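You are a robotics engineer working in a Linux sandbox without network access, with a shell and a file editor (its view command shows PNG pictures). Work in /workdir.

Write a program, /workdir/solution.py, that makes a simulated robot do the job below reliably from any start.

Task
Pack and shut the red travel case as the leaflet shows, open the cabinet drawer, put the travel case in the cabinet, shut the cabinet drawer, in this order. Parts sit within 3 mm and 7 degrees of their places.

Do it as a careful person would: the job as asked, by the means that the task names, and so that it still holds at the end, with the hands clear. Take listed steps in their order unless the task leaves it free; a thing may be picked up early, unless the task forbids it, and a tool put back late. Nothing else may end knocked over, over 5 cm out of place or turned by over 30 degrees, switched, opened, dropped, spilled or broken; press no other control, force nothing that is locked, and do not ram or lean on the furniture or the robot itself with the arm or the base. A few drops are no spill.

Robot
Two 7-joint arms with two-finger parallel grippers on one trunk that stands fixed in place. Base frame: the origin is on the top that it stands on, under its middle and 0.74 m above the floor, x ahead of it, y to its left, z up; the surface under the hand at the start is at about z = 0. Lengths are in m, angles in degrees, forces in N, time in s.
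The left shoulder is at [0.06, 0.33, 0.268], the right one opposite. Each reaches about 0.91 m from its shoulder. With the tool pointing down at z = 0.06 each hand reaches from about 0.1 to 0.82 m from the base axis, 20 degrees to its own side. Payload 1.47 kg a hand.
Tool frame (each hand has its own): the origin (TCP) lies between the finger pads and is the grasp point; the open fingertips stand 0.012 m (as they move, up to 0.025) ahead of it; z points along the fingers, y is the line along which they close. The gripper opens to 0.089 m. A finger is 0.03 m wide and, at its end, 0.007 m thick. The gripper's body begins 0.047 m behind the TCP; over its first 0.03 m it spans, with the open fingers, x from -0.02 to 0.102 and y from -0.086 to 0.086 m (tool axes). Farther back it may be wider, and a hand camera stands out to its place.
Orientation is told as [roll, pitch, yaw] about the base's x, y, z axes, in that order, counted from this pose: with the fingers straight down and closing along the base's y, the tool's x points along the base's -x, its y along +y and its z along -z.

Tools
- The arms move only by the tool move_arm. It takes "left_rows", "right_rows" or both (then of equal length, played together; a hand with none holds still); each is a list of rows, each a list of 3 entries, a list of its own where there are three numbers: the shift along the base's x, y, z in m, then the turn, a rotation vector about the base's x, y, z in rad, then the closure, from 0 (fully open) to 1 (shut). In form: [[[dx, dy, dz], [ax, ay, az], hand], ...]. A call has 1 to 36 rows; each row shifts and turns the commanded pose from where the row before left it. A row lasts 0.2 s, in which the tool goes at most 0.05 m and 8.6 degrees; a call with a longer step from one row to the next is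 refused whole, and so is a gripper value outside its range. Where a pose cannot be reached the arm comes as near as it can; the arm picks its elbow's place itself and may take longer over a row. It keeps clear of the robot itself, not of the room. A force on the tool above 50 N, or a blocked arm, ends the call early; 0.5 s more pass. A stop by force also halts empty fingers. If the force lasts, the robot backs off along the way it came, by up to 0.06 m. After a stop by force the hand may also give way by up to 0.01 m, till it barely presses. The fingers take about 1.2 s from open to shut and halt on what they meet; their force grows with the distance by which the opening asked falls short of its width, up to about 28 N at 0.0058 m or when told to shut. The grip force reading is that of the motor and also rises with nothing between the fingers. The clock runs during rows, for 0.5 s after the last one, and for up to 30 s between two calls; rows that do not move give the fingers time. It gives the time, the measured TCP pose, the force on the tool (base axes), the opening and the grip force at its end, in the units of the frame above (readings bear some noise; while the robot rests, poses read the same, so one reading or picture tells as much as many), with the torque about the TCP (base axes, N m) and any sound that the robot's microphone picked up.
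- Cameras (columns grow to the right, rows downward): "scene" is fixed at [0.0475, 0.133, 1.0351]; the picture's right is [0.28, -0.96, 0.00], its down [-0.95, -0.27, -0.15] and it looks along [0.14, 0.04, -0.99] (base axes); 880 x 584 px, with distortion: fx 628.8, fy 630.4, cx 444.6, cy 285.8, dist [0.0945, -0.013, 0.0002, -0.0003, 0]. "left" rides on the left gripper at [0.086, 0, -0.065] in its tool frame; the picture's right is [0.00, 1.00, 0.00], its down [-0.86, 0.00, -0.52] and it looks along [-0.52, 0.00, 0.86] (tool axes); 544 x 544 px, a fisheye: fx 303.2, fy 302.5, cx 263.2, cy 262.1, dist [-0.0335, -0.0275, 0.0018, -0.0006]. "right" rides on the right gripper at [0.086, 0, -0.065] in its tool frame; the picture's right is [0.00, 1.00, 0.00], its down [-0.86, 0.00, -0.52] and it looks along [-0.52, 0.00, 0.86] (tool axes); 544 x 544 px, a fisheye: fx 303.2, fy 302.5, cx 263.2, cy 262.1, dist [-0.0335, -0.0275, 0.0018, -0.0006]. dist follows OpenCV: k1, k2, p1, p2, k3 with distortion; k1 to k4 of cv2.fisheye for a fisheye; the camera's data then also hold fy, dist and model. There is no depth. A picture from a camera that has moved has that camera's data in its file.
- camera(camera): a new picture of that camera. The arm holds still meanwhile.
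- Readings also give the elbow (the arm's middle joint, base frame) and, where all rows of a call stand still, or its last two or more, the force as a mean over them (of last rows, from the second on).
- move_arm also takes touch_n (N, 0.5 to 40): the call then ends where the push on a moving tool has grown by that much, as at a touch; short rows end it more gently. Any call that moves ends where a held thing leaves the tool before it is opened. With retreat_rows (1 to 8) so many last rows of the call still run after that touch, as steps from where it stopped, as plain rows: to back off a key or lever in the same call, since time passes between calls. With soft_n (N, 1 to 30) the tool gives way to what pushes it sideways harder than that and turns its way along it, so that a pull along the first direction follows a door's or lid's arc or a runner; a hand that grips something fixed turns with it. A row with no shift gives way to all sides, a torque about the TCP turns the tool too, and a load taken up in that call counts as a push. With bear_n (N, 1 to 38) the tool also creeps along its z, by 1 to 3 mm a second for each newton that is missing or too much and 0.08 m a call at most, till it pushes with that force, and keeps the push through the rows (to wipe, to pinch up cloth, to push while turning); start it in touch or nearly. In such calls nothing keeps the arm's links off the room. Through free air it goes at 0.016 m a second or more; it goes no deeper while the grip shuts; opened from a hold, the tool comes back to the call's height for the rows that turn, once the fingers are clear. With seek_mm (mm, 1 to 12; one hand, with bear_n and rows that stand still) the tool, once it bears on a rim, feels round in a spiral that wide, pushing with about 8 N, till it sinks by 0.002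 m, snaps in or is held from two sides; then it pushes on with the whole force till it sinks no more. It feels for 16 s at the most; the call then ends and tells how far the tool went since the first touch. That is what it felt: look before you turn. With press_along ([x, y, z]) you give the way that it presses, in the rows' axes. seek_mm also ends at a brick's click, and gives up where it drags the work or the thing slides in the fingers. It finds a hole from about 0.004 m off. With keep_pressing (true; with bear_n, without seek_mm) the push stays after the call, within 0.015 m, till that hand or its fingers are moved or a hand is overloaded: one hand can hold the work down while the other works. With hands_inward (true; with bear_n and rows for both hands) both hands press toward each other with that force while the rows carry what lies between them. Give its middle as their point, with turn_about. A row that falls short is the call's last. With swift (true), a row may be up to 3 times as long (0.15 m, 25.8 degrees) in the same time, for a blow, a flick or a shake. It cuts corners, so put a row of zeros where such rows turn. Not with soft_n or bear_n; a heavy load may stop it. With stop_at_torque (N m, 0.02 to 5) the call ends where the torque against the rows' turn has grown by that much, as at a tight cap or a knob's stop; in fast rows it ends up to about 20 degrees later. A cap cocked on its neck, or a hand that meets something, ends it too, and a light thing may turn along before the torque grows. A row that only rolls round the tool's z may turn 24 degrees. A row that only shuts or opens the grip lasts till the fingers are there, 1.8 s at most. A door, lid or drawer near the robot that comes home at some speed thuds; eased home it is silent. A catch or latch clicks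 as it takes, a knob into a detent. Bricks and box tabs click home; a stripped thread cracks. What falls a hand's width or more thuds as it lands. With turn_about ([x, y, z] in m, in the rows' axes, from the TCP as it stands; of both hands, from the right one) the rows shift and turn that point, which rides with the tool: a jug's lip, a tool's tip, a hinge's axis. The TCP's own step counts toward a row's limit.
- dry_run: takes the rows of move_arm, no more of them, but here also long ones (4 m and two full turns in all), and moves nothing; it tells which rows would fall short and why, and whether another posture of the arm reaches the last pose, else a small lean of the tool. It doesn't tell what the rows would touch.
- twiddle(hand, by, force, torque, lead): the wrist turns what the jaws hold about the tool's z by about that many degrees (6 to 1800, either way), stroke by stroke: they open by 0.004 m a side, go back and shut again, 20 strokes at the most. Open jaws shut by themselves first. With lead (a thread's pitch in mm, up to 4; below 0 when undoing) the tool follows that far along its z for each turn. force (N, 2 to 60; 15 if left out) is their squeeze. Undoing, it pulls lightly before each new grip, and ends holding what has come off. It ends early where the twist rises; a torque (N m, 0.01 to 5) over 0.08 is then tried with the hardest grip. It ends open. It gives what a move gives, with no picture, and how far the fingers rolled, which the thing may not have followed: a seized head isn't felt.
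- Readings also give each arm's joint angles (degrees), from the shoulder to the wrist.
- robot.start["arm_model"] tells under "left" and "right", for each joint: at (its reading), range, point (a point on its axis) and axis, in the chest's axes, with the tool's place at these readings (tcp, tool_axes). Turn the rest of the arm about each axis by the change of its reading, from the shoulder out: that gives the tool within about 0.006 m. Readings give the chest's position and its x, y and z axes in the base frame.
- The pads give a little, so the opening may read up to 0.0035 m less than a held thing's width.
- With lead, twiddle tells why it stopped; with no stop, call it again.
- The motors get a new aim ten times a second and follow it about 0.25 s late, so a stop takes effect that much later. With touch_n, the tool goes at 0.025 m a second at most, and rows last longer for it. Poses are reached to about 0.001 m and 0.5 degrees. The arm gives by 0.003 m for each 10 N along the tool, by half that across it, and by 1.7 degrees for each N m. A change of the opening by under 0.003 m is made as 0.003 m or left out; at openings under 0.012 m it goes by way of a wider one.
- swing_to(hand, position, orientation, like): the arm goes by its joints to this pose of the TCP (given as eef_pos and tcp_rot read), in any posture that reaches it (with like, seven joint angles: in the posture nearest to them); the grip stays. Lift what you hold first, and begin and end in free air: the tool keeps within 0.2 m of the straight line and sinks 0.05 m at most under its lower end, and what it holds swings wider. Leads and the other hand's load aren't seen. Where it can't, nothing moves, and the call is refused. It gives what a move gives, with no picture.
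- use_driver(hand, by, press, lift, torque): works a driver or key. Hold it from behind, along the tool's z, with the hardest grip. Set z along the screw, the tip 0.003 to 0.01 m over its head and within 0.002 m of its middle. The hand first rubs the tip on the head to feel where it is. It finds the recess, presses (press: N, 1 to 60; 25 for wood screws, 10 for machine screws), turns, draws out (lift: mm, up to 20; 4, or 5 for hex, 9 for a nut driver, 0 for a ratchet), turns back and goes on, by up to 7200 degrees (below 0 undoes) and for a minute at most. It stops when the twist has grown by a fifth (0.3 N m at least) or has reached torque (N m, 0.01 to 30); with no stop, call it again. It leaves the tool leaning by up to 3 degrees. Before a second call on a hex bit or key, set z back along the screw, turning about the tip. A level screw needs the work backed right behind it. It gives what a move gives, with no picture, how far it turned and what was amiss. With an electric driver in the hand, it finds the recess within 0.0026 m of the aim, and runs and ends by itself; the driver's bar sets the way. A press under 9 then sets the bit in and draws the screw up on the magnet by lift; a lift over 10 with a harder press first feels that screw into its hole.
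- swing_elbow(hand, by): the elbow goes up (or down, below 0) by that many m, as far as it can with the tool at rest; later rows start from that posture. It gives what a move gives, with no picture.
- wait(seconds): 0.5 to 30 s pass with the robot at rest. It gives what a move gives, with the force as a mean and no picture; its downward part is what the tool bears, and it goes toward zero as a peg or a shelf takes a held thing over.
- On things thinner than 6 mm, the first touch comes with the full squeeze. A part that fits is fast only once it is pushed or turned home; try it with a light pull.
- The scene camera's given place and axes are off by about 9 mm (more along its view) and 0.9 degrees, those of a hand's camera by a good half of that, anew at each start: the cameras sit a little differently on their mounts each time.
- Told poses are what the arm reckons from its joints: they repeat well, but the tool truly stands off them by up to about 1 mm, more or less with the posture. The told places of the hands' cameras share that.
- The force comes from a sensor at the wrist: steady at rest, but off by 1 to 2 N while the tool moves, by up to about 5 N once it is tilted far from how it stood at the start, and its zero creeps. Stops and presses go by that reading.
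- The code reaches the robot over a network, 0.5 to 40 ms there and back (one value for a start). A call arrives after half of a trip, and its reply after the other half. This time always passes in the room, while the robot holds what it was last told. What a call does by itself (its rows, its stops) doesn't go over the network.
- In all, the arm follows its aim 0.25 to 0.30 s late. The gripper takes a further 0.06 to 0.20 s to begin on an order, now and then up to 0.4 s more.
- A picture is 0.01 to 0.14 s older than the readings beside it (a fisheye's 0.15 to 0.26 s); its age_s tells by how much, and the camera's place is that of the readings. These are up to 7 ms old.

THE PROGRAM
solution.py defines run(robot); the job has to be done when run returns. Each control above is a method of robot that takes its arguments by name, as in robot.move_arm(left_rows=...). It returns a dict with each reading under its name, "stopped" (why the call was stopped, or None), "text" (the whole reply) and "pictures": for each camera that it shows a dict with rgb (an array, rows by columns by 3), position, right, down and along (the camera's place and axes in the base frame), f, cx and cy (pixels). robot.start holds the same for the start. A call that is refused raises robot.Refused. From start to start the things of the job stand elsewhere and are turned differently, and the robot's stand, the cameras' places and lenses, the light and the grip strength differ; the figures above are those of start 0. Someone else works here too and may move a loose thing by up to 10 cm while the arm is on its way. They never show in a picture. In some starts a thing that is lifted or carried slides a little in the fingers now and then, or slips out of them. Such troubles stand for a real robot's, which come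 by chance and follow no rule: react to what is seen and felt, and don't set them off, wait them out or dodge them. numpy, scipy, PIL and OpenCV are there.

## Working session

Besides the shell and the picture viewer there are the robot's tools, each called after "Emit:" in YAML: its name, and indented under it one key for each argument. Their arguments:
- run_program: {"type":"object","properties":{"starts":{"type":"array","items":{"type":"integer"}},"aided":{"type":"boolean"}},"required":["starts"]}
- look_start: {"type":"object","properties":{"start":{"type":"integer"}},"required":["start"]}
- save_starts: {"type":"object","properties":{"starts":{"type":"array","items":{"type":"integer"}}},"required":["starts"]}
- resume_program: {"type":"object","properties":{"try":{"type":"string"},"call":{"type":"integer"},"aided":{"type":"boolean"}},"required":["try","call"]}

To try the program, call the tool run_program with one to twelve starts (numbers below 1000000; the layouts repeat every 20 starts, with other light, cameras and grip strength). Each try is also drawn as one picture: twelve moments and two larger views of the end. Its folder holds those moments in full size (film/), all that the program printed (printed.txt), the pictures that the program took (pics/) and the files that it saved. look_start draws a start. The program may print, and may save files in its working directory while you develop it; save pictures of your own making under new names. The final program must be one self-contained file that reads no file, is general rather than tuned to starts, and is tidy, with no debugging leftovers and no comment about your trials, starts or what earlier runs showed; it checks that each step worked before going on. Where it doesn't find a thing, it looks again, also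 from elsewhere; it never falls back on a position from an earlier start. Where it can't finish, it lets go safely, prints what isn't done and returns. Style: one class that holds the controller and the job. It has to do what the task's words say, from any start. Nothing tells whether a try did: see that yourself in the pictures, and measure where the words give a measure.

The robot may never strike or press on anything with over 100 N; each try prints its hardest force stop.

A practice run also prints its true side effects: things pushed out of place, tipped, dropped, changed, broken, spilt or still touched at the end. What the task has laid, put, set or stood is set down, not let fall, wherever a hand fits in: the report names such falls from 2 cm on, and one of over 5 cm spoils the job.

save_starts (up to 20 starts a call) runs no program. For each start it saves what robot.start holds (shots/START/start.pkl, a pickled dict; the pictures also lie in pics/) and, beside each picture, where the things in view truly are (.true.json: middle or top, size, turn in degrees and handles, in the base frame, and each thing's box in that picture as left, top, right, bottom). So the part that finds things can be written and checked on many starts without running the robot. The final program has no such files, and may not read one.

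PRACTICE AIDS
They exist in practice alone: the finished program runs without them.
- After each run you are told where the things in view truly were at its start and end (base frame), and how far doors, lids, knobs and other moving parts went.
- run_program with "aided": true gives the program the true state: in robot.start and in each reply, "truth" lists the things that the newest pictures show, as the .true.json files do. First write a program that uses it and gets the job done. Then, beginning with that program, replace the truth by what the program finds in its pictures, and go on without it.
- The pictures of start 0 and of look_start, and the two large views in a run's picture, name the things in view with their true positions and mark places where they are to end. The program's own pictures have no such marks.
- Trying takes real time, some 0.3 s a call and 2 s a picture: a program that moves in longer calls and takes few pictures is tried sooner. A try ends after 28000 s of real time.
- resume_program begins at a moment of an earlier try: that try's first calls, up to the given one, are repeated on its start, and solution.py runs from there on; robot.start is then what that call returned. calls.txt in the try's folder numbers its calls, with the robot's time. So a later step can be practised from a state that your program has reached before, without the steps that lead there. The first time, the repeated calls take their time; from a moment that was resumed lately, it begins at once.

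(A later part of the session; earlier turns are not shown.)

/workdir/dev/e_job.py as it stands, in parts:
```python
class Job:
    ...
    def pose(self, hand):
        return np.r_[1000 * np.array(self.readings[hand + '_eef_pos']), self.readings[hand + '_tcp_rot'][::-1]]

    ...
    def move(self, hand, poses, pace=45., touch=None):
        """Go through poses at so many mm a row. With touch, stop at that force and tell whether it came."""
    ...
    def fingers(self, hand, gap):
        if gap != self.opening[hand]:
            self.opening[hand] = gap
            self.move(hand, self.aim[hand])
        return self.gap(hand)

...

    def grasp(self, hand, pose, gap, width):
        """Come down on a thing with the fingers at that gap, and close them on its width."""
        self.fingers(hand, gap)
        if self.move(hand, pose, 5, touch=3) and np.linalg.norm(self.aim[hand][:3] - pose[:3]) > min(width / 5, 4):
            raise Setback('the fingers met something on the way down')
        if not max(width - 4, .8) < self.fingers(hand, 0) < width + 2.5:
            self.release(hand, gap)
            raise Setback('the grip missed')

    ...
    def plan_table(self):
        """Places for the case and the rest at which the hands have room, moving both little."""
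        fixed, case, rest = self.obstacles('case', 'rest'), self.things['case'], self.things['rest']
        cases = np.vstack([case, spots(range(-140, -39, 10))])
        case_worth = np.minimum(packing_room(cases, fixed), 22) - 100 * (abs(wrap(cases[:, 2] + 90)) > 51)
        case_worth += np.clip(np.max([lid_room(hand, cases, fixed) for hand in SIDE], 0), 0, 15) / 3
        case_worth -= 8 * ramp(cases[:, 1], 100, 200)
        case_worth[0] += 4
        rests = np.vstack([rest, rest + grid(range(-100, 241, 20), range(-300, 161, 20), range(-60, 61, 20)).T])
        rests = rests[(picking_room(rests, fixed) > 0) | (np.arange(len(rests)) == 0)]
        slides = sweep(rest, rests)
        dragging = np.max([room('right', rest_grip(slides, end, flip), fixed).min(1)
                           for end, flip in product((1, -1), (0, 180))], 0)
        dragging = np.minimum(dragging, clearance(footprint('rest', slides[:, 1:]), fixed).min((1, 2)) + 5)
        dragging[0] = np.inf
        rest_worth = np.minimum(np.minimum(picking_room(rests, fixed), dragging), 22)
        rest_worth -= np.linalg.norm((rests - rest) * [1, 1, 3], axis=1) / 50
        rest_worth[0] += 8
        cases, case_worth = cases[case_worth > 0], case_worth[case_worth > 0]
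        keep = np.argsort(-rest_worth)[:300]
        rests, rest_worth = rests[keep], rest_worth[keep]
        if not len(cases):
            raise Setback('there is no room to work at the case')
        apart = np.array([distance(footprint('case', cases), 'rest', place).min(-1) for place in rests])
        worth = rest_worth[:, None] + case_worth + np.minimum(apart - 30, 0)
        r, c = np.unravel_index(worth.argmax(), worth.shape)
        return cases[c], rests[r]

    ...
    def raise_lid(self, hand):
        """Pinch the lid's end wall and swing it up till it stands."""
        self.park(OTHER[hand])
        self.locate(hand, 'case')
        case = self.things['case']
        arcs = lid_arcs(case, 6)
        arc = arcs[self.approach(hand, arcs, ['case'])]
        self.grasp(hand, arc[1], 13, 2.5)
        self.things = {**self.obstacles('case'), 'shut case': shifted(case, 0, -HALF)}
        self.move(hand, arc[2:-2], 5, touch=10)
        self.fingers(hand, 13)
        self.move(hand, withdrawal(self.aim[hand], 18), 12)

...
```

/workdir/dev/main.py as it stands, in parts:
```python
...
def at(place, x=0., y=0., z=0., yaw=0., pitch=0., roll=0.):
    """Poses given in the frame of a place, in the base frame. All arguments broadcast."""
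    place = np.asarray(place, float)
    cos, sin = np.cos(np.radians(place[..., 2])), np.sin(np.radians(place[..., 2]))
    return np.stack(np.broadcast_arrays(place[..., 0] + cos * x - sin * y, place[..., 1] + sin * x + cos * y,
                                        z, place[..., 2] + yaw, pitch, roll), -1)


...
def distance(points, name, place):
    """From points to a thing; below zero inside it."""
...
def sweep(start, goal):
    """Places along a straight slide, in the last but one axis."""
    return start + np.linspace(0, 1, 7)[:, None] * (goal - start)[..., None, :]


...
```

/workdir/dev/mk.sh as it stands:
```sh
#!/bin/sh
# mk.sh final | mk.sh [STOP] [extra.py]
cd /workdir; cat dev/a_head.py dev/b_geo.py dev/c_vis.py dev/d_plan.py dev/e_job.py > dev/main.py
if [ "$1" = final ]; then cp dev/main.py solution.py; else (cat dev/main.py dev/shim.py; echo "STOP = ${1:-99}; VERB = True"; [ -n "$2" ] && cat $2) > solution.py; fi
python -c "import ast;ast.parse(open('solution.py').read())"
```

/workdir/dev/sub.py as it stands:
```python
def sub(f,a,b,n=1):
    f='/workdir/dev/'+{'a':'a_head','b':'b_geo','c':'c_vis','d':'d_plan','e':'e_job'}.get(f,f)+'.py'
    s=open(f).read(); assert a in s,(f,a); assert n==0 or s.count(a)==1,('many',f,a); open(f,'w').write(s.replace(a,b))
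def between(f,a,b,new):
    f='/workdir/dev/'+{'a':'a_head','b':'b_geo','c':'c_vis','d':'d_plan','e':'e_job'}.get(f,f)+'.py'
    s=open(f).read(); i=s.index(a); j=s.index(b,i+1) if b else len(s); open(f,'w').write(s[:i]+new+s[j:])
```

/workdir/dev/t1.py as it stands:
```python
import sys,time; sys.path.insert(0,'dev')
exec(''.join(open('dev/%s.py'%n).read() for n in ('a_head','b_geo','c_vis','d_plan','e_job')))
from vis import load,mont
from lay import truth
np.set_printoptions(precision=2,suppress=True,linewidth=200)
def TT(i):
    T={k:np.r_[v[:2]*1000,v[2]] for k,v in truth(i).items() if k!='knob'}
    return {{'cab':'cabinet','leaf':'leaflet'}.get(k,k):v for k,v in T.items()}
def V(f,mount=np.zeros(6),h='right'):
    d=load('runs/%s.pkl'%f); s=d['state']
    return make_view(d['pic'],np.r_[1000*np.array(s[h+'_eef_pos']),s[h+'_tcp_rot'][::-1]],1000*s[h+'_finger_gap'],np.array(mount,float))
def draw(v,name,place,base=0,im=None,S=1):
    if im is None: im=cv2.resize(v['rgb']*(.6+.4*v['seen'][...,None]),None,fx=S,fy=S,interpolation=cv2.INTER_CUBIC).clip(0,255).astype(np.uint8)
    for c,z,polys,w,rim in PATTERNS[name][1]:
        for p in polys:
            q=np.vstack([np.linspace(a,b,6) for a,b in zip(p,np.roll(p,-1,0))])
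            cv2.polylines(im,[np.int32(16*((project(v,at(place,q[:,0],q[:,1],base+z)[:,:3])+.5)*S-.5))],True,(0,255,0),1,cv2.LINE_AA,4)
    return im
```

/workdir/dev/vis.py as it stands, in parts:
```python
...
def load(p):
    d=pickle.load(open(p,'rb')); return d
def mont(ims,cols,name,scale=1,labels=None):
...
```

View /workdir/v/a.png

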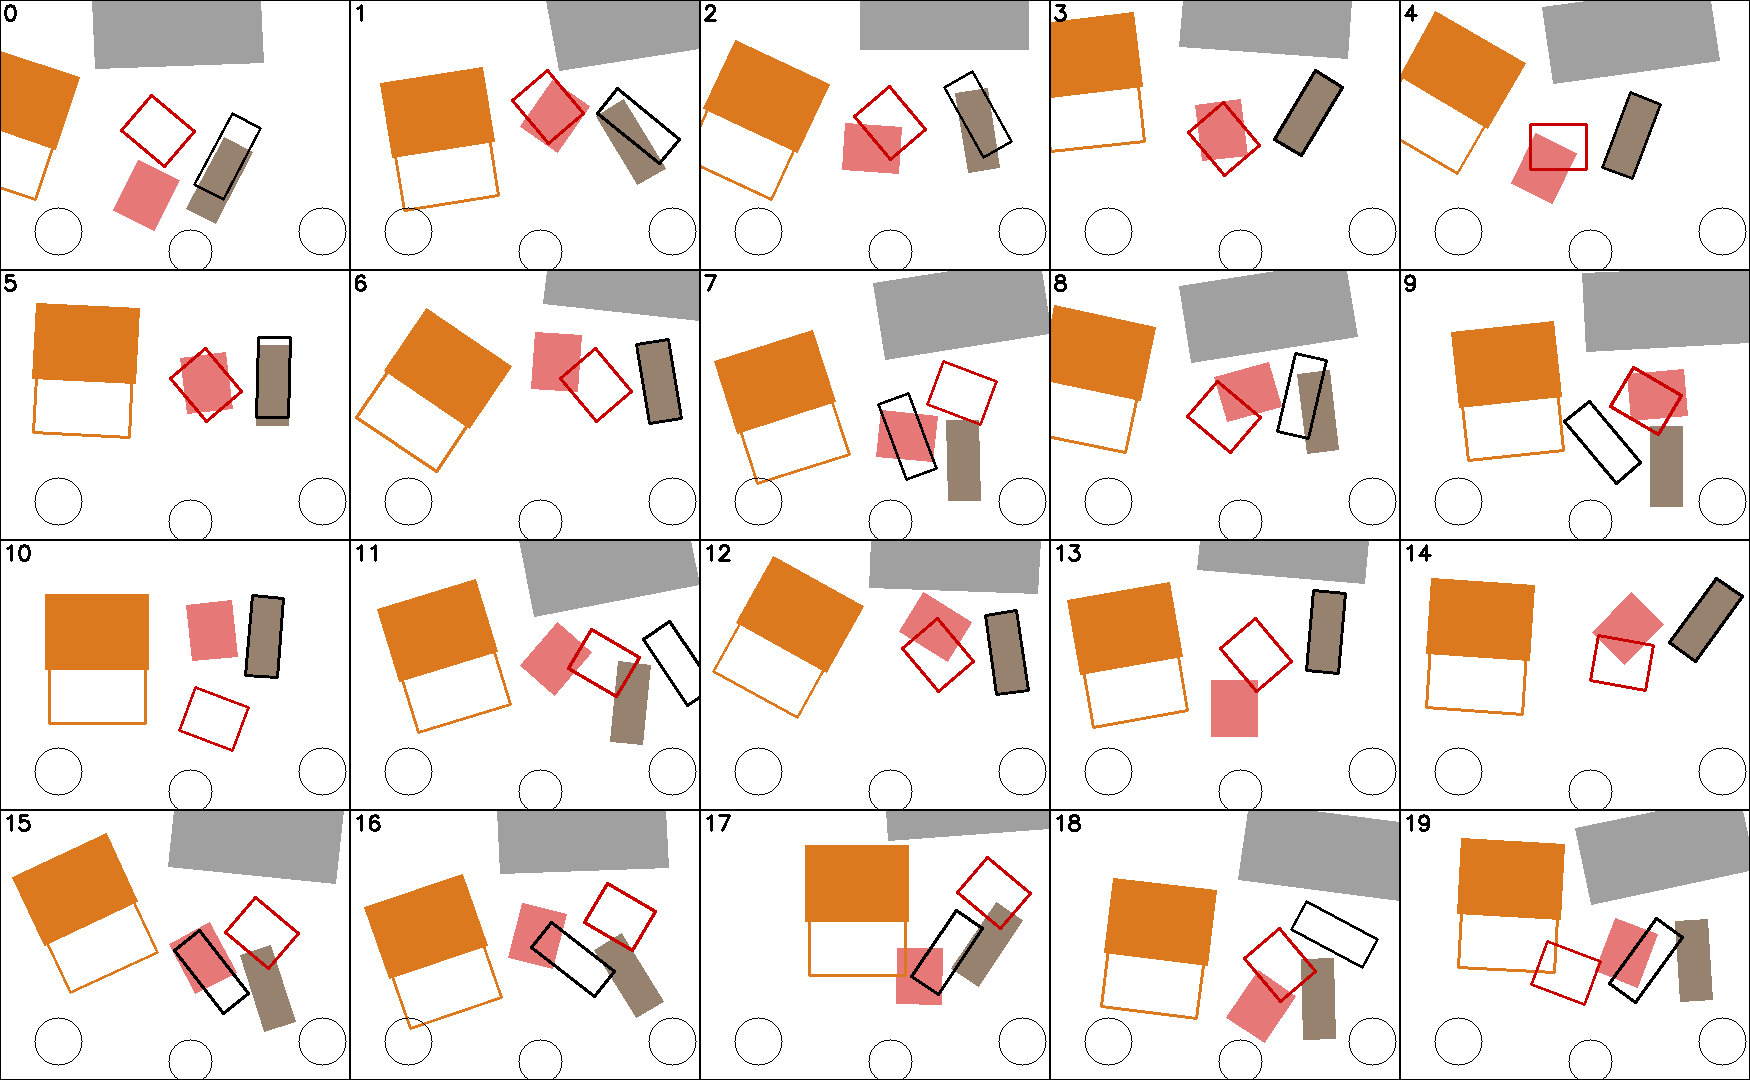

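```bash
cd /workdir && cat > /tmp/ed.py <<'E'
exec(open('dev/sub.py').read())
sub('e','''    def grasp(self, hand, pose, gap, width):
        """Come down on a thing with the fingers at that gap, and close them on its width."""
        self.fingers(hand, gap)
        if self.move(hand, pose, 5, touch=3) and np.linalg.norm(self.aim[hand][:3] - pose[:3]) > min(width / 5, 4):
''','''    def grasp(self, hand, pose, gap, width, play=5.):
        """Come down on a thing with the fingers at that gap, and close them on its width."""
        self.fingers(hand, gap)
        if self.move(hand, pose, 5, touch=3) and np.linalg.norm(self.aim[hand][:3] - pose[:3]) > play:
''')
sub('e',"self.grasp(hand, arc[1], 13, 2.5)","self.grasp(hand, arc[1], 13, 2.5, .5)")
sub('e','''        worth = rest_worth[:, None] + case_worth + np.minimum(apart - 30, 0)
''','''        path = at(sweep(case, cases))
        passing = np.maximum([distance(path, 'rest', place).min(-1) for place in rests], distance(path, 'rest', rest).min(-1))
        worth = rest_worth[:, None] + case_worth + np.minimum(apart - 30, 0) + np.minimum(passing - 55, 0) / 4
''')
sub('e','''"""Places for the case and the rest at which the hands have room, moving both little."""''','''"""Places for the case and the rest at which the hands have room, moving both little and
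        not carrying the case over the tools."""''')
E
python /tmp/ed.py && python dev/t13.py
```

```text
0 case [149 108 154] [ 310   80 -130] rest [ 186  -74 -118] [ 246  -94 -118] pack 35 pick 31 4s
1 case [345 -36 -35] [ 370  -20 -140] rest [ 281 -226  -59] [ 321 -246  -39] pack 24 pick 24 4s
2 case [265  45  86] [ 330    0 -140] rest [ 311 -219  -81] [ 351 -219  -61] pack 32 pick 27 3s
3 case [311  46   7] [ 290   40 -140] rest [ 354 -171 -121] [ 354 -171 -121] pack 40 pick 44 4s
4 case [215 115 -26] [270  80 -90] rest [ 297 -103 -111] [ 297 -103 -111] pack 25 pick 44 3s
5 case [354 -40   7] [ 350  -40 -140] rest [ 348 -208  -91] [ 368 -208  -91] pack 27 pick 30 4s
6 case [408 -40  -4] [ 350 -140 -140] rest [ 357 -297  -81] [ 357 -297  -81] pack 31 pick 10 4s
7 case [221 -42  84] [ 190  -60 -110] rest [ 160 -183  -89] [ 300 -183  -29] pack 22 pick 25 3s
8 case [332 -19 -74] [ 270   40 -130] rest [ 281 -195  -83] [ 321 -155 -103] pack 27 pick 22 4s
9 case [ 324 -168   95] [ 310 -140 -120] rest [ 147 -192  -90] [207 -32 -50] pack 31 pick 21 3s
10 case [410 -54   6] [ 190  -60 -110] rest [ 395 -186  -95] [ 395 -186  -95] pack 22 pick 44 4s
11 case [340 -39 -41] [ 330 -160 -120] rest [ 228 -226  -96] [ 328 -346  -56] pack 26 pick 25 5s
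12 case [ 419 -113 -122] [ 350 -120 -140] rest [ 355 -291  -82] [ 355 -291  -82] pack 26 pick 7 5s
13 case [217  13   0] [ 350  -40 -140] rest [ 407 -215  -95] [ 407 -215  -95] pack 39 pick 26 5s
14 case [416 -95 136] [ 330  -80 -100] rest [ 437 -289 -126] [ 437 -289 -126] pack 24 pick 44 4s
15 case [ 266  -31 -152] [ 330  -20 -140] rest [ 192 -194  -72] [ 332 -194  -52] pack 23 pick 23 3s
16 case [322   6 -14] [ 370 -200 -120] rest [ 223 -222  -58] [ 303 -402  -58] pack 22 pick 26 4s
17 case [221 -73  -1] [ 390 -220 -140] rest [ 301 -242 -124] [ 381 -382 -104] pack 30 pick 30 4s
18 case [145 -53 146] [ 250 -100 -140] rest [ 165 -196  -88] [ 325 -236  -28] pack 23 pick 39 3s
19 case [280 -91 -21] [ 230   60 -110] rest [ 260 -259  -86] [ 260 -139 -126] pack 27 pick 24 3s
```

View /workdir/v/a.png

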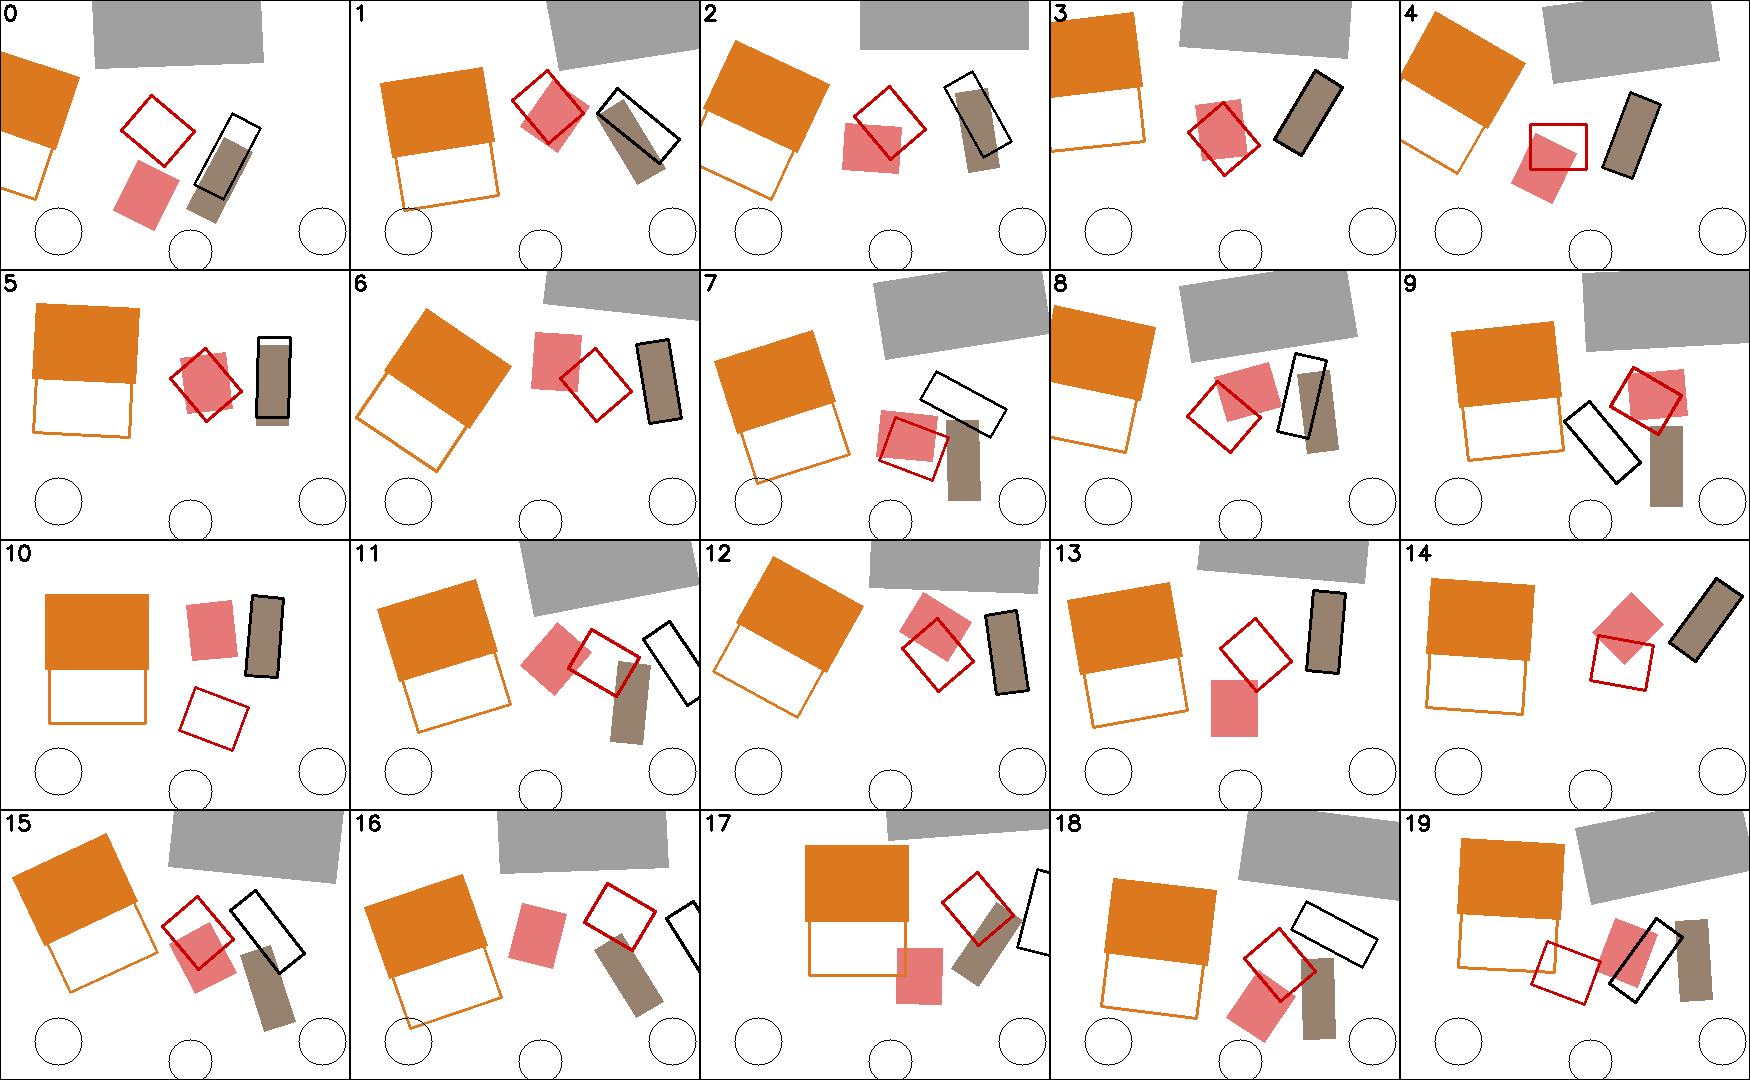

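```bash
cd /workdir && cat > /tmp/tb.py <<'E'
import pickle,cv2,numpy as np,sys
sys.path.insert(0,'dev')
from vis import mont
ims=[]
for i in range(20):
    s=pickle.load(open(f'shots/{i}/start.pkl','rb')); p=s['pictures']['scene']
    X,Y=np.meshgrid(np.arange(.8,-.3,-.004),np.arange(.8,-.8,-.004),indexing='ij')
    P=np.stack([X,Y,0*X],-1)-p['position']; R=np.array([p['right'],p['down'],p['along']]); q=P@R.T
    x,y=q[...,0]/q[...,2],q[...,1]/q[...,2]; r=x*x+y*y; k=1+p['dist'][0]*r+p['dist'][1]*r*r
    im=cv2.remap(p['rgb'],np.float32(p['f']*x*k+p['cx']),np.float32(p['fy']*y*k+p['cy']),cv2.INTER_LINEAR)
    cv2.line(im,(325,0),(325,275),(0,255,0)); cv2.line(im,(0,200),(400,200),(0,255,0)); cv2.putText(im,str(i),(3,20),0,.7,(255,255,0),2); ims.append(im)
mont(ims,4,'v/a.png')
E
python /tmp/tb.py
```

```text
(no output)
```

View /workdir/v/a.png

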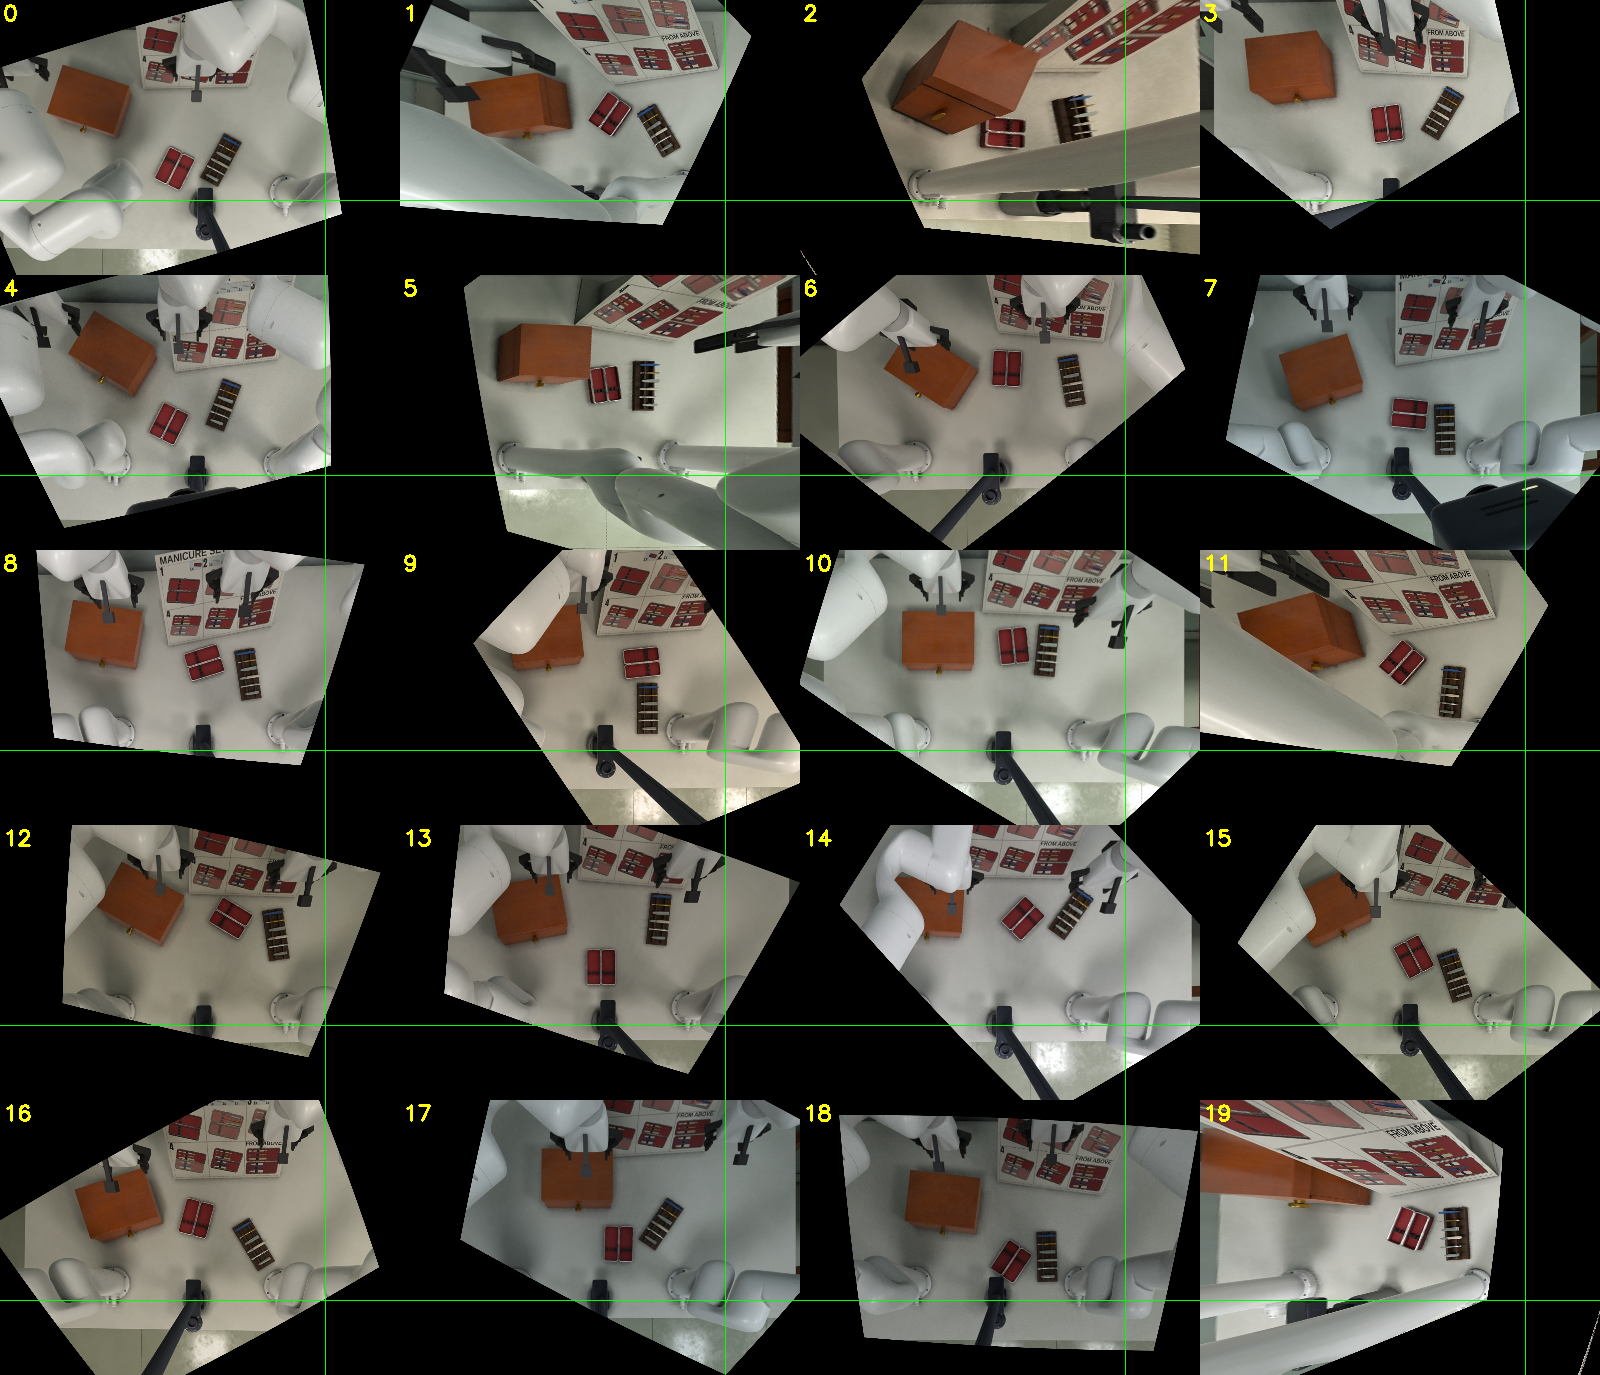

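```bash
cd /workdir && dev/mk.sh; df -h . | tail -1; du -sh runs
```

```text
/dev/vda        252G  3.6G   78G   5% /
2.0G	runs
```

Emit:
run_program:
  starts: [17,27,35,56,21,24,25,29]
  aided: true

```text
start 17: the program ran to its end; ended at 937 s after 595 calls; force stops 0; side effects: none; picture: runs/067_start17/film.png
truly, at the start (base frame, m): travel case middle [0.221, -0.103, 0.007], turned -1.0 degrees; knurled cuticle pusher middle [0.262, -0.216, 0.02], turned -124.0 degrees; brass ear pick middle [0.341, -0.27, 0.02], turned -124.0 degrees; pocket nail file middle [0.288, -0.234, 0.02], turned -124.0 degrees; fingernail clipper middle [0.236, -0.197, 0.021], turned -124.0 degrees; slant tweezers middle [0.368, -0.288, 0.021], turned -124.0 degrees; toenail clipper middle [0.315, -0.252, 0.022], turned -124.0 degrees; cabinet drawer middle [0.425, 0.082, 0.034], slid to 0.0 (shut 0.0, open 0.135); one drawer cabinet middle [0.454, 0.082, 0.046], turned -90.0 degrees; manicure leaflet middle [0.673, -0.199, 0.133], turned -86.0 degrees; tool rest middle [0.302, -0.243, 0.009], turned -124.0 degrees; travel case lid middle [0.223, -0.045, 0.004], turned to 180.0 degrees (shut 0.0, open 180.0); knurled cuticle pusher elastic middle [0.201, -0.028, 0.009], slid to -0.0 (shut 0.0, open 0.004); brass ear pick elastic middle [0.201, -0.045, 0.009], slid to -0.0 (shut 0.0, open 0.004); pocket nail file elastic middle [0.2, -0.061, 0.009], slid to -0.0 (shut 0.0, open 0.004); fingernail clipper elastic middle [0.2, -0.085, 0.007], slid to -0.0 (shut 0.0, open 0.004)
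truly, at the end (base frame, m): cabinet drawer middle [0.425, 0.082, 0.034], slid to 0.0 (shut 0.0, open 0.135)
truly, parts that move: cabinet drawer slides from 0 (shut) to 135 (open) mm: 0 at the start, 0 to 135 on the way, 0 at the end; travel case lid turns from 0 (shut) to 180 (open) degrees: 180 at the start, -0 to 181 on the way, -0 at the end; knurled cuticle pusher elastic slides from 0 (shut) to 4 (open) mm: -0 at the start, -0 to 0.3 on the way, 0.3 at the end; brass ear pick elastic slides from 0 (shut) to 4 (open) mm: -0 at the start, -0 to 0.3 on the way, 0.3 at the end; pocket nail file elastic slides from 0 (shut) to 4 (open) mm: -0 at the start, -0 to 0.3 on the way, 0.3 at the end; fingernail clipper elastic slides from 0 (shut) to 4 (open) mm: -0 at the start, -0 to 0.6 on the way, 0.5 at the end; toenail clipper elastic slides from 0 (shut) to 4 (open) mm: -0 at the start, -0 to 0.5 on the way, 0.4 at the end; slant tweezers elastic slides from 0 (shut) to 4 (open) mm: -0 at the start, -0 to 0.5 on the way, 0.4 at the end
Done.

start 27: the program ran to its end; ended at 1199 s after 744 calls; force stops 0; side effects: none; picture: runs/067_start27/film.png
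truly, at the start (base frame, m): travel case middle [0.251, -0.046, 0.007], turned 84.0 degrees; knurled cuticle pusher middle [0.113, -0.184, 0.02], turned -89.0 degrees; brass ear pick middle [0.209, -0.183, 0.02], turned -89.0 degrees; pocket nail file middle [0.145, -0.184, 0.02], turned -89.0 degrees; fingernail clipper middle [0.081, -0.185, 0.021], turned -89.0 degrees; slant tweezers middle [0.241, -0.182, 0.021], turned -89.0 degrees; toenail clipper middle [0.177, -0.183, 0.022], turned -89.0 degrees; cabinet drawer middle [0.331, 0.279, 0.034], slid to 0.0 (shut 0.0, open 0.135); manicure leaflet middle [0.542, -0.181, 0.133], turned -81.0 degrees; one drawer cabinet middle [0.358, 0.287, 0.046], turned -72.0 degrees; toenail clipper elastic middle [0.264, -0.069, 0.008], slid to -0.0 (shut 0.0, open 0.004); slant tweezers elastic middle [0.248, -0.068, 0.007], slid to -0.0 (shut 0.0, open 0.004); fingernail clipper elastic middle [0.232, -0.066, 0.007], slid to -0.0 (shut 0.0, open 0.004); pocket nail file elastic middle [0.207, -0.064, 0.009], slid to -0.0 (shut 0.0, open 0.004); brass ear pick elastic middle [0.191, -0.062, 0.009], slid to -0.0 (shut 0.0, open 0.004); travel case lid middle [0.193, -0.04, 0.004], turned to 180.0 degrees (shut 0.0, open 180.0)
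truly, at the end (base frame, m): cabinet drawer middle [0.359, 0.29, 0.034], slid to 0.0 (shut 0.0, open 0.135); one drawer cabinet middle [0.386, 0.298, 0.046], turned -73.0 degrees
truly, parts that move: cabinet drawer slides from 0 (shut) to 135 (open) mm: 0 at the start, 0 to 131.8 on the way, 0 at the end; toenail clipper elastic slides from 0 (shut) to 4 (open) mm: -0 at the start, -0 to 0.5 on the way, 0.4 at the end; slant tweezers elastic slides from 0 (shut) to 4 (open) mm: -0 at the start, -0 to 0.5 on the way, 0.4 at the end; fingernail clipper elastic slides from 0 (shut) to 4 (open) mm: -0 at the start, -0 to 0.6 on the way, 0.4 at the end; pocket nail file elastic slides from 0 (shut) to 4 (open) mm: -0 at the start, -0 to 0.3 on the way, 0.3 at the end; brass ear pick elastic slides from 0 (shut) to 4 (open) mm: -0 at the start, -0 to 0.3 on the way, 0.3 at the end; travel case lid turns from 0 (shut) to 180 (open) degrees: 180 at the start, -0 to 181 on the way, -0 at the end; knurled cuticle pusher elastic slides from 0 (shut) to 4 (open) mm: -0 at the start, -0 to 0.3 on the way, 0.3 at the end
Done.

start 35: the program ran to its end; ended at 1321 s after 848 calls; force stops 0; side effects: none; picture: runs/067_start35/film.png
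truly, at the start (base frame, m): travel case middle [0.253, -0.006, 0.007], turned -152.0 degrees; knurled cuticle pusher middle [0.147, -0.209, 0.02], turned -72.0 degrees; brass ear pick middle [0.238, -0.178, 0.02], turned -72.0 degrees; pocket nail file middle [0.177, -0.199, 0.02], turned -72.0 degrees; fingernail clipper middle [0.116, -0.219, 0.021], turned -72.0 degrees; slant tweezers middle [0.268, -0.168, 0.021], turned -72.0 degrees; toenail clipper middle [0.208, -0.189, 0.022], turned -72.0 degrees; cabinet drawer middle [0.413, 0.275, 0.034], slid to 0.0 (shut 0.0, open 0.135); manicure leaflet middle [0.572, -0.166, 0.133], turned -96.0 degrees; one drawer cabinet middle [0.439, 0.287, 0.046], turned -65.0 degrees; knurled cuticle pusher elastic middle [0.307, -0.061, 0.009], slid to -0.0 (shut 0.0, open 0.004); brass ear pick elastic middle [0.299, -0.047, 0.009], slid to -0.0 (shut 0.0, open 0.004); pocket nail file elastic middle [0.291, -0.032, 0.009], slid to -0.0 (shut 0.0, open 0.004); travel case lid middle [0.279, -0.057, 0.004], turned to 180.0 degrees (shut 0.0, open 180.0); toenail clipper elastic middle [0.265, 0.019, 0.008], slid to -0.0 (shut 0.0, open 0.004); slant tweezers elastic middle [0.272, 0.004, 0.007], slid to -0.0 (shut 0.0, open 0.004)
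truly, at the end (base frame, m): travel case middle [0.411, 0.273, 0.03], turned -65.0 degrees; cabinet drawer middle [0.413, 0.275, 0.034], slid to -0.0 (shut 0.0, open 0.135)
truly, parts that move: cabinet drawer slides from 0 (shut) to 135 (open) mm: 0 at the start, 0 to 135 on the way, -0 at the end; knurled cuticle pusher elastic slides from 0 (shut) to 4 (open) mm: -0 at the start, -0 to 0.3 on the way, 0.3 at the end; brass ear pick elastic slides from 0 (shut) to 4 (open) mm: -0 at the start, -0 to 0.3 on the way, 0.3 at the end; pocket nail file elastic slides from 0 (shut) to 4 (open) mm: -0 at the start, -0 to 0.3 on the way, 0.3 at the end; travel case lid turns from 0 (shut) to 180 (open) degrees: 180 at the start, -0 to 181 on the way, -0 at the end; toenail clipper elastic slides from 0 (shut) to 4 (open) mm: -0 at the start, -0 to 0.4 on the way, 0.3 at the end; slant tweezers elastic slides from 0 (shut) to 4 (open) mm: -0 at the start, -0 to 0.4 on the way, 0.4 at the end; fingernail clipper elastic slides from 0 (shut) to 4 (open) mm: -0 at the start, -0 to 0.4 on the way, 0.2 at the end
Done.

start 56: the program ran to its end; ended at 1117 s after 758 calls; force stops 0; side effects: none; picture: runs/067_start56/film.png
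truly, at the start (base frame, m): travel case middle [0.315, -0.022, 0.007], turned -14.0 degrees; knurled cuticle pusher middle [0.183, -0.248, 0.02], turned -58.0 degrees; brass ear pick middle [0.264, -0.197, 0.02], turned -58.0 degrees; pocket nail file middle [0.21, -0.231, 0.02], turned -58.0 degrees; fingernail clipper middle [0.155, -0.264, 0.021], turned -58.0 degrees; slant tweezers middle [0.291, -0.18, 0.021], turned -58.0 degrees; toenail clipper middle [0.237, -0.214, 0.022], turned -58.0 degrees; cabinet drawer middle [0.319, 0.276, 0.034], slid to 0.0 (shut 0.0, open 0.135); one drawer cabinet middle [0.346, 0.285, 0.046], turned -71.0 degrees; manicure leaflet middle [0.583, -0.108, 0.133], turned -88.0 degrees; knurled cuticle pusher elastic middle [0.311, 0.055, 0.009], slid to -0.0 (shut 0.0, open 0.004); brass ear pick elastic middle [0.308, 0.039, 0.009], slid to -0.0 (shut 0.0, open 0.004); travel case lid middle [0.329, 0.034, 0.004], turned to 180.0 degrees (shut 0.0, open 180.0); pocket nail file elastic middle [0.304, 0.023, 0.009], slid to -0.0 (shut 0.0, open 0.004); tool rest middle [0.223, -0.222, 0.009], turned -58.0 degrees; fingernail clipper elastic middle [0.298, -0.001, 0.007], slid to -0.0 (shut 0.0, open 0.004)
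truly, at the end (base frame, m): cabinet drawer middle [0.359, 0.284, 0.034], slid to 0.0 (shut 0.0, open 0.135); one drawer cabinet middle [0.385, 0.297, 0.046], turned -63.0 degrees
truly, parts that move: cabinet drawer slides from 0 (shut) to 135 (open) mm: 0 at the start, 0 to 123 on the way, 0 at the end; knurled cuticle pusher elastic slides from 0 (shut) to 4 (open) mm: -0 at the start, -0 to 0.3 on the way, 0.3 at the end; brass ear pick elastic slides from 0 (shut) to 4 (open) mm: -0 at the start, -0 to 0.3 on the way, 0.3 at the end; travel case lid turns from 0 (shut) to 180 (open) degrees: 180 at the start, -0 to 181 on the way, -0 at the end; pocket nail file elastic slides from 0 (shut) to 4 (open) mm: -0 at the start, -0 to 0.3 on the way, 0.3 at the end; fingernail clipper elastic slides from 0 (shut) to 4 (open) mm: -0 at the start, -0 to 0.5 on the way, 0.3 at the end; toenail clipper elastic slides from 0 (shut) to 4 (open) mm: -0 at the start, -0 to 0.5 on the way, 0.4 at the end; slant tweezers elastic slides from 0 (shut) to 4 (open) mm: -0 at the start, -0 to 0.5 on the way, 0.4 at the end
Done.

start 21: the program ran to its end; ended at 1481 s after 1008 calls; force stops 0; side effects: none; picture: runs/067_start21/film.png
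truly, at the start (base frame, m): travel case middle [0.329, -0.061, 0.007], turned -35.0 degrees; knurled cuticle pusher middle [0.241, -0.252, 0.02], turned -59.0 degrees; brass ear pick middle [0.323, -0.203, 0.02], turned -59.0 degrees; pocket nail file middle [0.268, -0.235, 0.02], turned -59.0 degrees; fingernail clipper middle [0.213, -0.268, 0.021], turned -59.0 degrees; slant tweezers middle [0.351, -0.186, 0.021], turned -59.0 degrees; toenail clipper middle [0.296, -0.219, 0.022], turned -59.0 degrees; cabinet drawer middle [0.328, 0.252, 0.034], slid to 0.0 (shut 0.0, open 0.135); one drawer cabinet middle [0.356, 0.257, 0.046], turned -81.0 degrees; toenail clipper elastic middle [0.302, -0.061, 0.008], slid to -0.0 (shut 0.0, open 0.004); slant tweezers elastic middle [0.311, -0.047, 0.007], slid to -0.0 (shut 0.0, open 0.004); tool rest middle [0.282, -0.227, 0.009], turned -59.0 degrees; fingernail clipper elastic middle [0.32, -0.034, 0.007], slid to -0.0 (shut 0.0, open 0.004); manicure leaflet middle [0.589, -0.24, 0.133], turned -81.0 degrees; pocket nail file elastic middle [0.334, -0.014, 0.009], slid to -0.0 (shut 0.0, open 0.004); knurled cuticle pusher elastic middle [0.353, 0.013, 0.009], slid to -0.0 (shut 0.0, open 0.004)
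truly, at the end (base frame, m): travel case middle [0.34, 0.255, 0.03], turned -81.0 degrees; cabinet drawer middle [0.347, 0.257, 0.034], slid to -0.0 (shut 0.0, open 0.135)
truly, parts that move: cabinet drawer slides from 0 (shut) to 135 (open) mm: 0 at the start, 0 to 129.6 on the way, -0 at the end; toenail clipper elastic slides from 0 (shut) to 4 (open) mm: -0 at the start, -0 to 0.4 on the way, 0.2 at the end; slant tweezers elastic slides from 0 (shut) to 4 (open) mm: -0 at the start, -0 to 0.4 on the way, 0.4 at the end; fingernail clipper elastic slides from 0 (shut) to 4 (open) mm: -0 at the start, -0 to 0.3 on the way, 0.2 at the end; pocket nail file elastic slides from 0 (shut) to 4 (open) mm: -0 at the start, -0 to 0.3 on the way, 0.3 at the end; knurled cuticle pusher elastic slides from 0 (shut) to 4 (open) mm: -0 at the start, -0 to 0.3 on the way, 0.3 at the end; brass ear pick elastic slides from 0 (shut) to 4 (open) mm: -0 at the start, -0 to 0.3 on the way, 0.3 at the end; travel case lid turns from 0 (shut) to 180 (open) degrees: 180 at the start, -0 to 181 on the way, -0 at the end
pack the ear pick: the right arm stopped: stopped in row 7 (right hand): the held thing left the tool; the commanded pose is now the measured one
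Done.

start 24: the program ran to its end; ended at 1095 s after 778 calls; force stops 0; side effects: none; picture: runs/067_start24/film.png
truly, at the start (base frame, m): travel case middle [0.203, 0.089, 0.007], turned -26.0 degrees; knurled cuticle pusher middle [0.253, -0.087, 0.02], turned -111.0 degrees; brass ear pick middle [0.343, -0.121, 0.02], turned -111.0 degrees; pocket nail file middle [0.283, -0.098, 0.02], turned -111.0 degrees; fingernail clipper middle [0.223, -0.076, 0.021], turned -111.0 degrees; slant tweezers middle [0.373, -0.132, 0.021], turned -111.0 degrees; toenail clipper middle [0.313, -0.11, 0.022], turned -111.0 degrees; cabinet drawer middle [0.438, 0.335, 0.034], slid to 0.0 (shut 0.0, open 0.135); one drawer cabinet middle [0.463, 0.321, 0.046], turned -120.0 degrees; manicure leaflet middle [0.553, -0.102, 0.133], turned -82.0 degrees; tool rest middle [0.298, -0.104, 0.009], turned -111.0 degrees; travel case lid middle [0.229, 0.141, 0.004], turned to 180.0 degrees (shut 0.0, open 180.0); pocket nail file elastic middle [0.202, 0.136, 0.009], slid to -0.0 (shut 0.0, open 0.004); fingernail clipper elastic middle [0.191, 0.114, 0.007], slid to -0.0 (shut 0.0, open 0.004); brass ear pick elastic middle [0.209, 0.151, 0.009], slid to -0.0 (shut 0.0, open 0.004); slant tweezers elastic middle [0.184, 0.099, 0.007], slid to -0.0 (shut 0.0, open 0.004)
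truly, at the end (base frame, m): cabinet drawer middle [0.438, 0.335, 0.034], slid to 0.0 (shut 0.0, open 0.135)
truly, parts that move: cabinet drawer slides from 0 (shut) to 135 (open) mm: 0 at the start, 0 to 135 on the way, 0 at the end; travel case lid turns from 0 (shut) to 180 (open) degrees: 180 at the start, -0 to 181 on the way, -0 at the end; pocket nail file elastic slides from 0 (shut) to 4 (open) mm: -0 at the start, -0 to 0.3 on the way, 0.3 at the end; fingernail clipper elastic slides from 0 (shut) to 4 (open) mm: -0 at the start, -0 to 0.3 on the way, 0.2 at the end; brass ear pick elastic slides from 0 (shut) to 4 (open) mm: -0 at the start, -0 to 0.3 on the way, 0.3 at the end; slant tweezers elastic slides from 0 (shut) to 4 (open) mm: -0 at the start, -0 to 0.5 on the way, 0.4 at the end; toenail clipper elastic slides from 0 (shut) to 4 (open) mm: -0 at the start, -0 to 0.4 on the way, 0.4 at the end; knurled cuticle pusher elastic slides from 0 (shut) to 4 (open) mm: -0 at the start, -0 to 0.3 on the way, 0.3 at the end
pack the tweezers: the right arm stopped: out of reach
Done.

start 25: the program ran to its end; ended at 1067 s after 711 calls; force stops 0; side effects: none; picture: runs/067_start25/film.png
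truly, at the start (base frame, m): travel case middle [0.358, -0.07, 0.007], turned 7.0 degrees; knurled cuticle pusher middle [0.301, -0.208, 0.02], turned -91.0 degrees; brass ear pick middle [0.397, -0.21, 0.02], turned -91.0 degrees; pocket nail file middle [0.333, -0.208, 0.02], turned -91.0 degrees; fingernail clipper middle [0.269, -0.207, 0.021], turned -91.0 degrees; slant tweezers middle [0.429, -0.21, 0.021], turned -91.0 degrees; toenail clipper middle [0.365, -0.209, 0.022], turned -91.0 degrees; cabinet drawer middle [0.425, 0.261, 0.034], slid to 0.0 (shut 0.0, open 0.135); one drawer cabinet middle [0.454, 0.26, 0.046], turned -93.0 degrees; toenail clipper elastic middle [0.338, -0.088, 0.008], slid to -0.0 (shut 0.0, open 0.004); slant tweezers elastic middle [0.336, -0.072, 0.007], slid to -0.0 (shut 0.0, open 0.004); fingernail clipper elastic middle [0.334, -0.056, 0.007], slid to -0.0 (shut 0.0, open 0.004); tool rest middle [0.349, -0.209, 0.009], turned -91.0 degrees; pocket nail file elastic middle [0.331, -0.032, 0.009], slid to -0.0 (shut 0.0, open 0.004); brass ear pick elastic middle [0.328, -0.015, 0.009], slid to -0.0 (shut 0.0, open 0.004); travel case lid middle [0.35, -0.013, 0.004], turned to 180.0 degrees (shut 0.0, open 180.0)
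truly, at the end (base frame, m): cabinet drawer middle [0.425, 0.264, 0.034], slid to 0.0 (shut 0.0, open 0.135)
truly, parts that move: cabinet drawer slides from 0 (shut) to 135 (open) mm: 0 at the start, 0 to 135 on the way, 0 at the end; toenail clipper elastic slides from 0 (shut) to 4 (open) mm: -0 at the start, -0 to 0.5 on the way, 0.4 at the end; slant tweezers elastic slides from 0 (shut) to 4 (open) mm: -0 at the start, -0 to 0.4 on the way, 0.4 at the end; fingernail clipper elastic slides from 0 (shut) to 4 (open) mm: -0 at the start, -0 to 0.4 on the way, 0.2 at the end; pocket nail file elastic slides from 0 (shut) to 4 (open) mm: -0 at the start, -0 to 0.3 on the way, 0.3 at the end; brass ear pick elastic slides from 0 (shut) to 4 (open) mm: -0 at the start, -0 to 0.3 on the way, 0.3 at the end; travel case lid turns from 0 (shut) to 180 (open) degrees: 180 at the start, -0 to 181 on the way, -0 at the end; knurled cuticle pusher elastic slides from 0 (shut) to 4 (open) mm: -0 at the start, -0 to 0.3 on the way, 0.3 at the end
Done.

start 29: the program ran to its end; ended at 1355 s after 879 calls; force stops 1, the hardest at 50 N; side effects: none; picture: runs/067_start29/film.png
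truly, at the start (base frame, m): travel case middle [0.354, -0.166, 0.007], turned 95.0 degrees; knurled cuticle pusher middle [0.099, -0.192, 0.02], turned -90.0 degrees; brass ear pick middle [0.195, -0.192, 0.02], turned -90.0 degrees; pocket nail file middle [0.131, -0.192, 0.02], turned -90.0 degrees; fingernail clipper middle [0.067, -0.192, 0.021], turned -90.0 degrees; slant tweezers middle [0.227, -0.192, 0.021], turned -90.0 degrees; toenail clipper middle [0.163, -0.192, 0.022], turned -90.0 degrees; cabinet drawer middle [0.372, 0.206, 0.034], slid to 0.0 (shut 0.0, open 0.135); manicure leaflet middle [0.542, -0.197, 0.133], turned -87.0 degrees; one drawer cabinet middle [0.401, 0.209, 0.046], turned -84.0 degrees; toenail clipper elastic middle [0.371, -0.187, 0.008], slid to -0.0 (shut 0.0, open 0.004); slant tweezers elastic middle [0.355, -0.188, 0.007], slid to -0.0 (shut 0.0, open 0.004); fingernail clipper elastic middle [0.339, -0.19, 0.007], slid to -0.0 (shut 0.0, open 0.004); pocket nail file elastic middle [0.315, -0.192, 0.009], slid to -0.0 (shut 0.0, open 0.004); brass ear pick elastic middle [0.298, -0.194, 0.009], slid to -0.0 (shut 0.0, open 0.004); knurled cuticle pusher elastic middle [0.282, -0.195, 0.009], slid to -0.0 (shut 0.0, open 0.004)
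truly, at the end (base frame, m): cabinet drawer middle [0.372, 0.206, 0.034], slid to -0.0 (shut 0.0, open 0.135)
truly, parts that move: cabinet drawer slides from 0 (shut) to 135 (open) mm: 0 at the start, 0 to 135 on the way, -0 at the end; toenail clipper elastic slides from 0 (shut) to 4 (open) mm: -0 at the start, -0 to 0.4 on the way, 0.3 at the end; slant tweezers elastic slides from 0 (shut) to 4 (open) mm: -0 at the start, -0 to 0.5 on the way, 0.4 at the end; fingernail clipper elastic slides from 0 (shut) to 4 (open) mm: -0 at the start, -0 to 0.5 on the way, 0.4 at the end; pocket nail file elastic slides from 0 (shut) to 4 (open) mm: -0 at the start, -0 to 0.3 on the way, 0.3 at the end; brass ear pick elastic slides from 0 (shut) to 4 (open) mm: -0 at the start, -0 to 0.3 on the way, 0.3 at the end; knurled cuticle pusher elastic slides from 0 (shut) to 4 (open) mm: -0 at the start, -0 to 0.3 on the way, 0.3 at the end; travel case lid turns from 0 (shut) to 180 (open) degrees: 180 at the start, -0 to 181 on the way, -0 at the end
Done.
```

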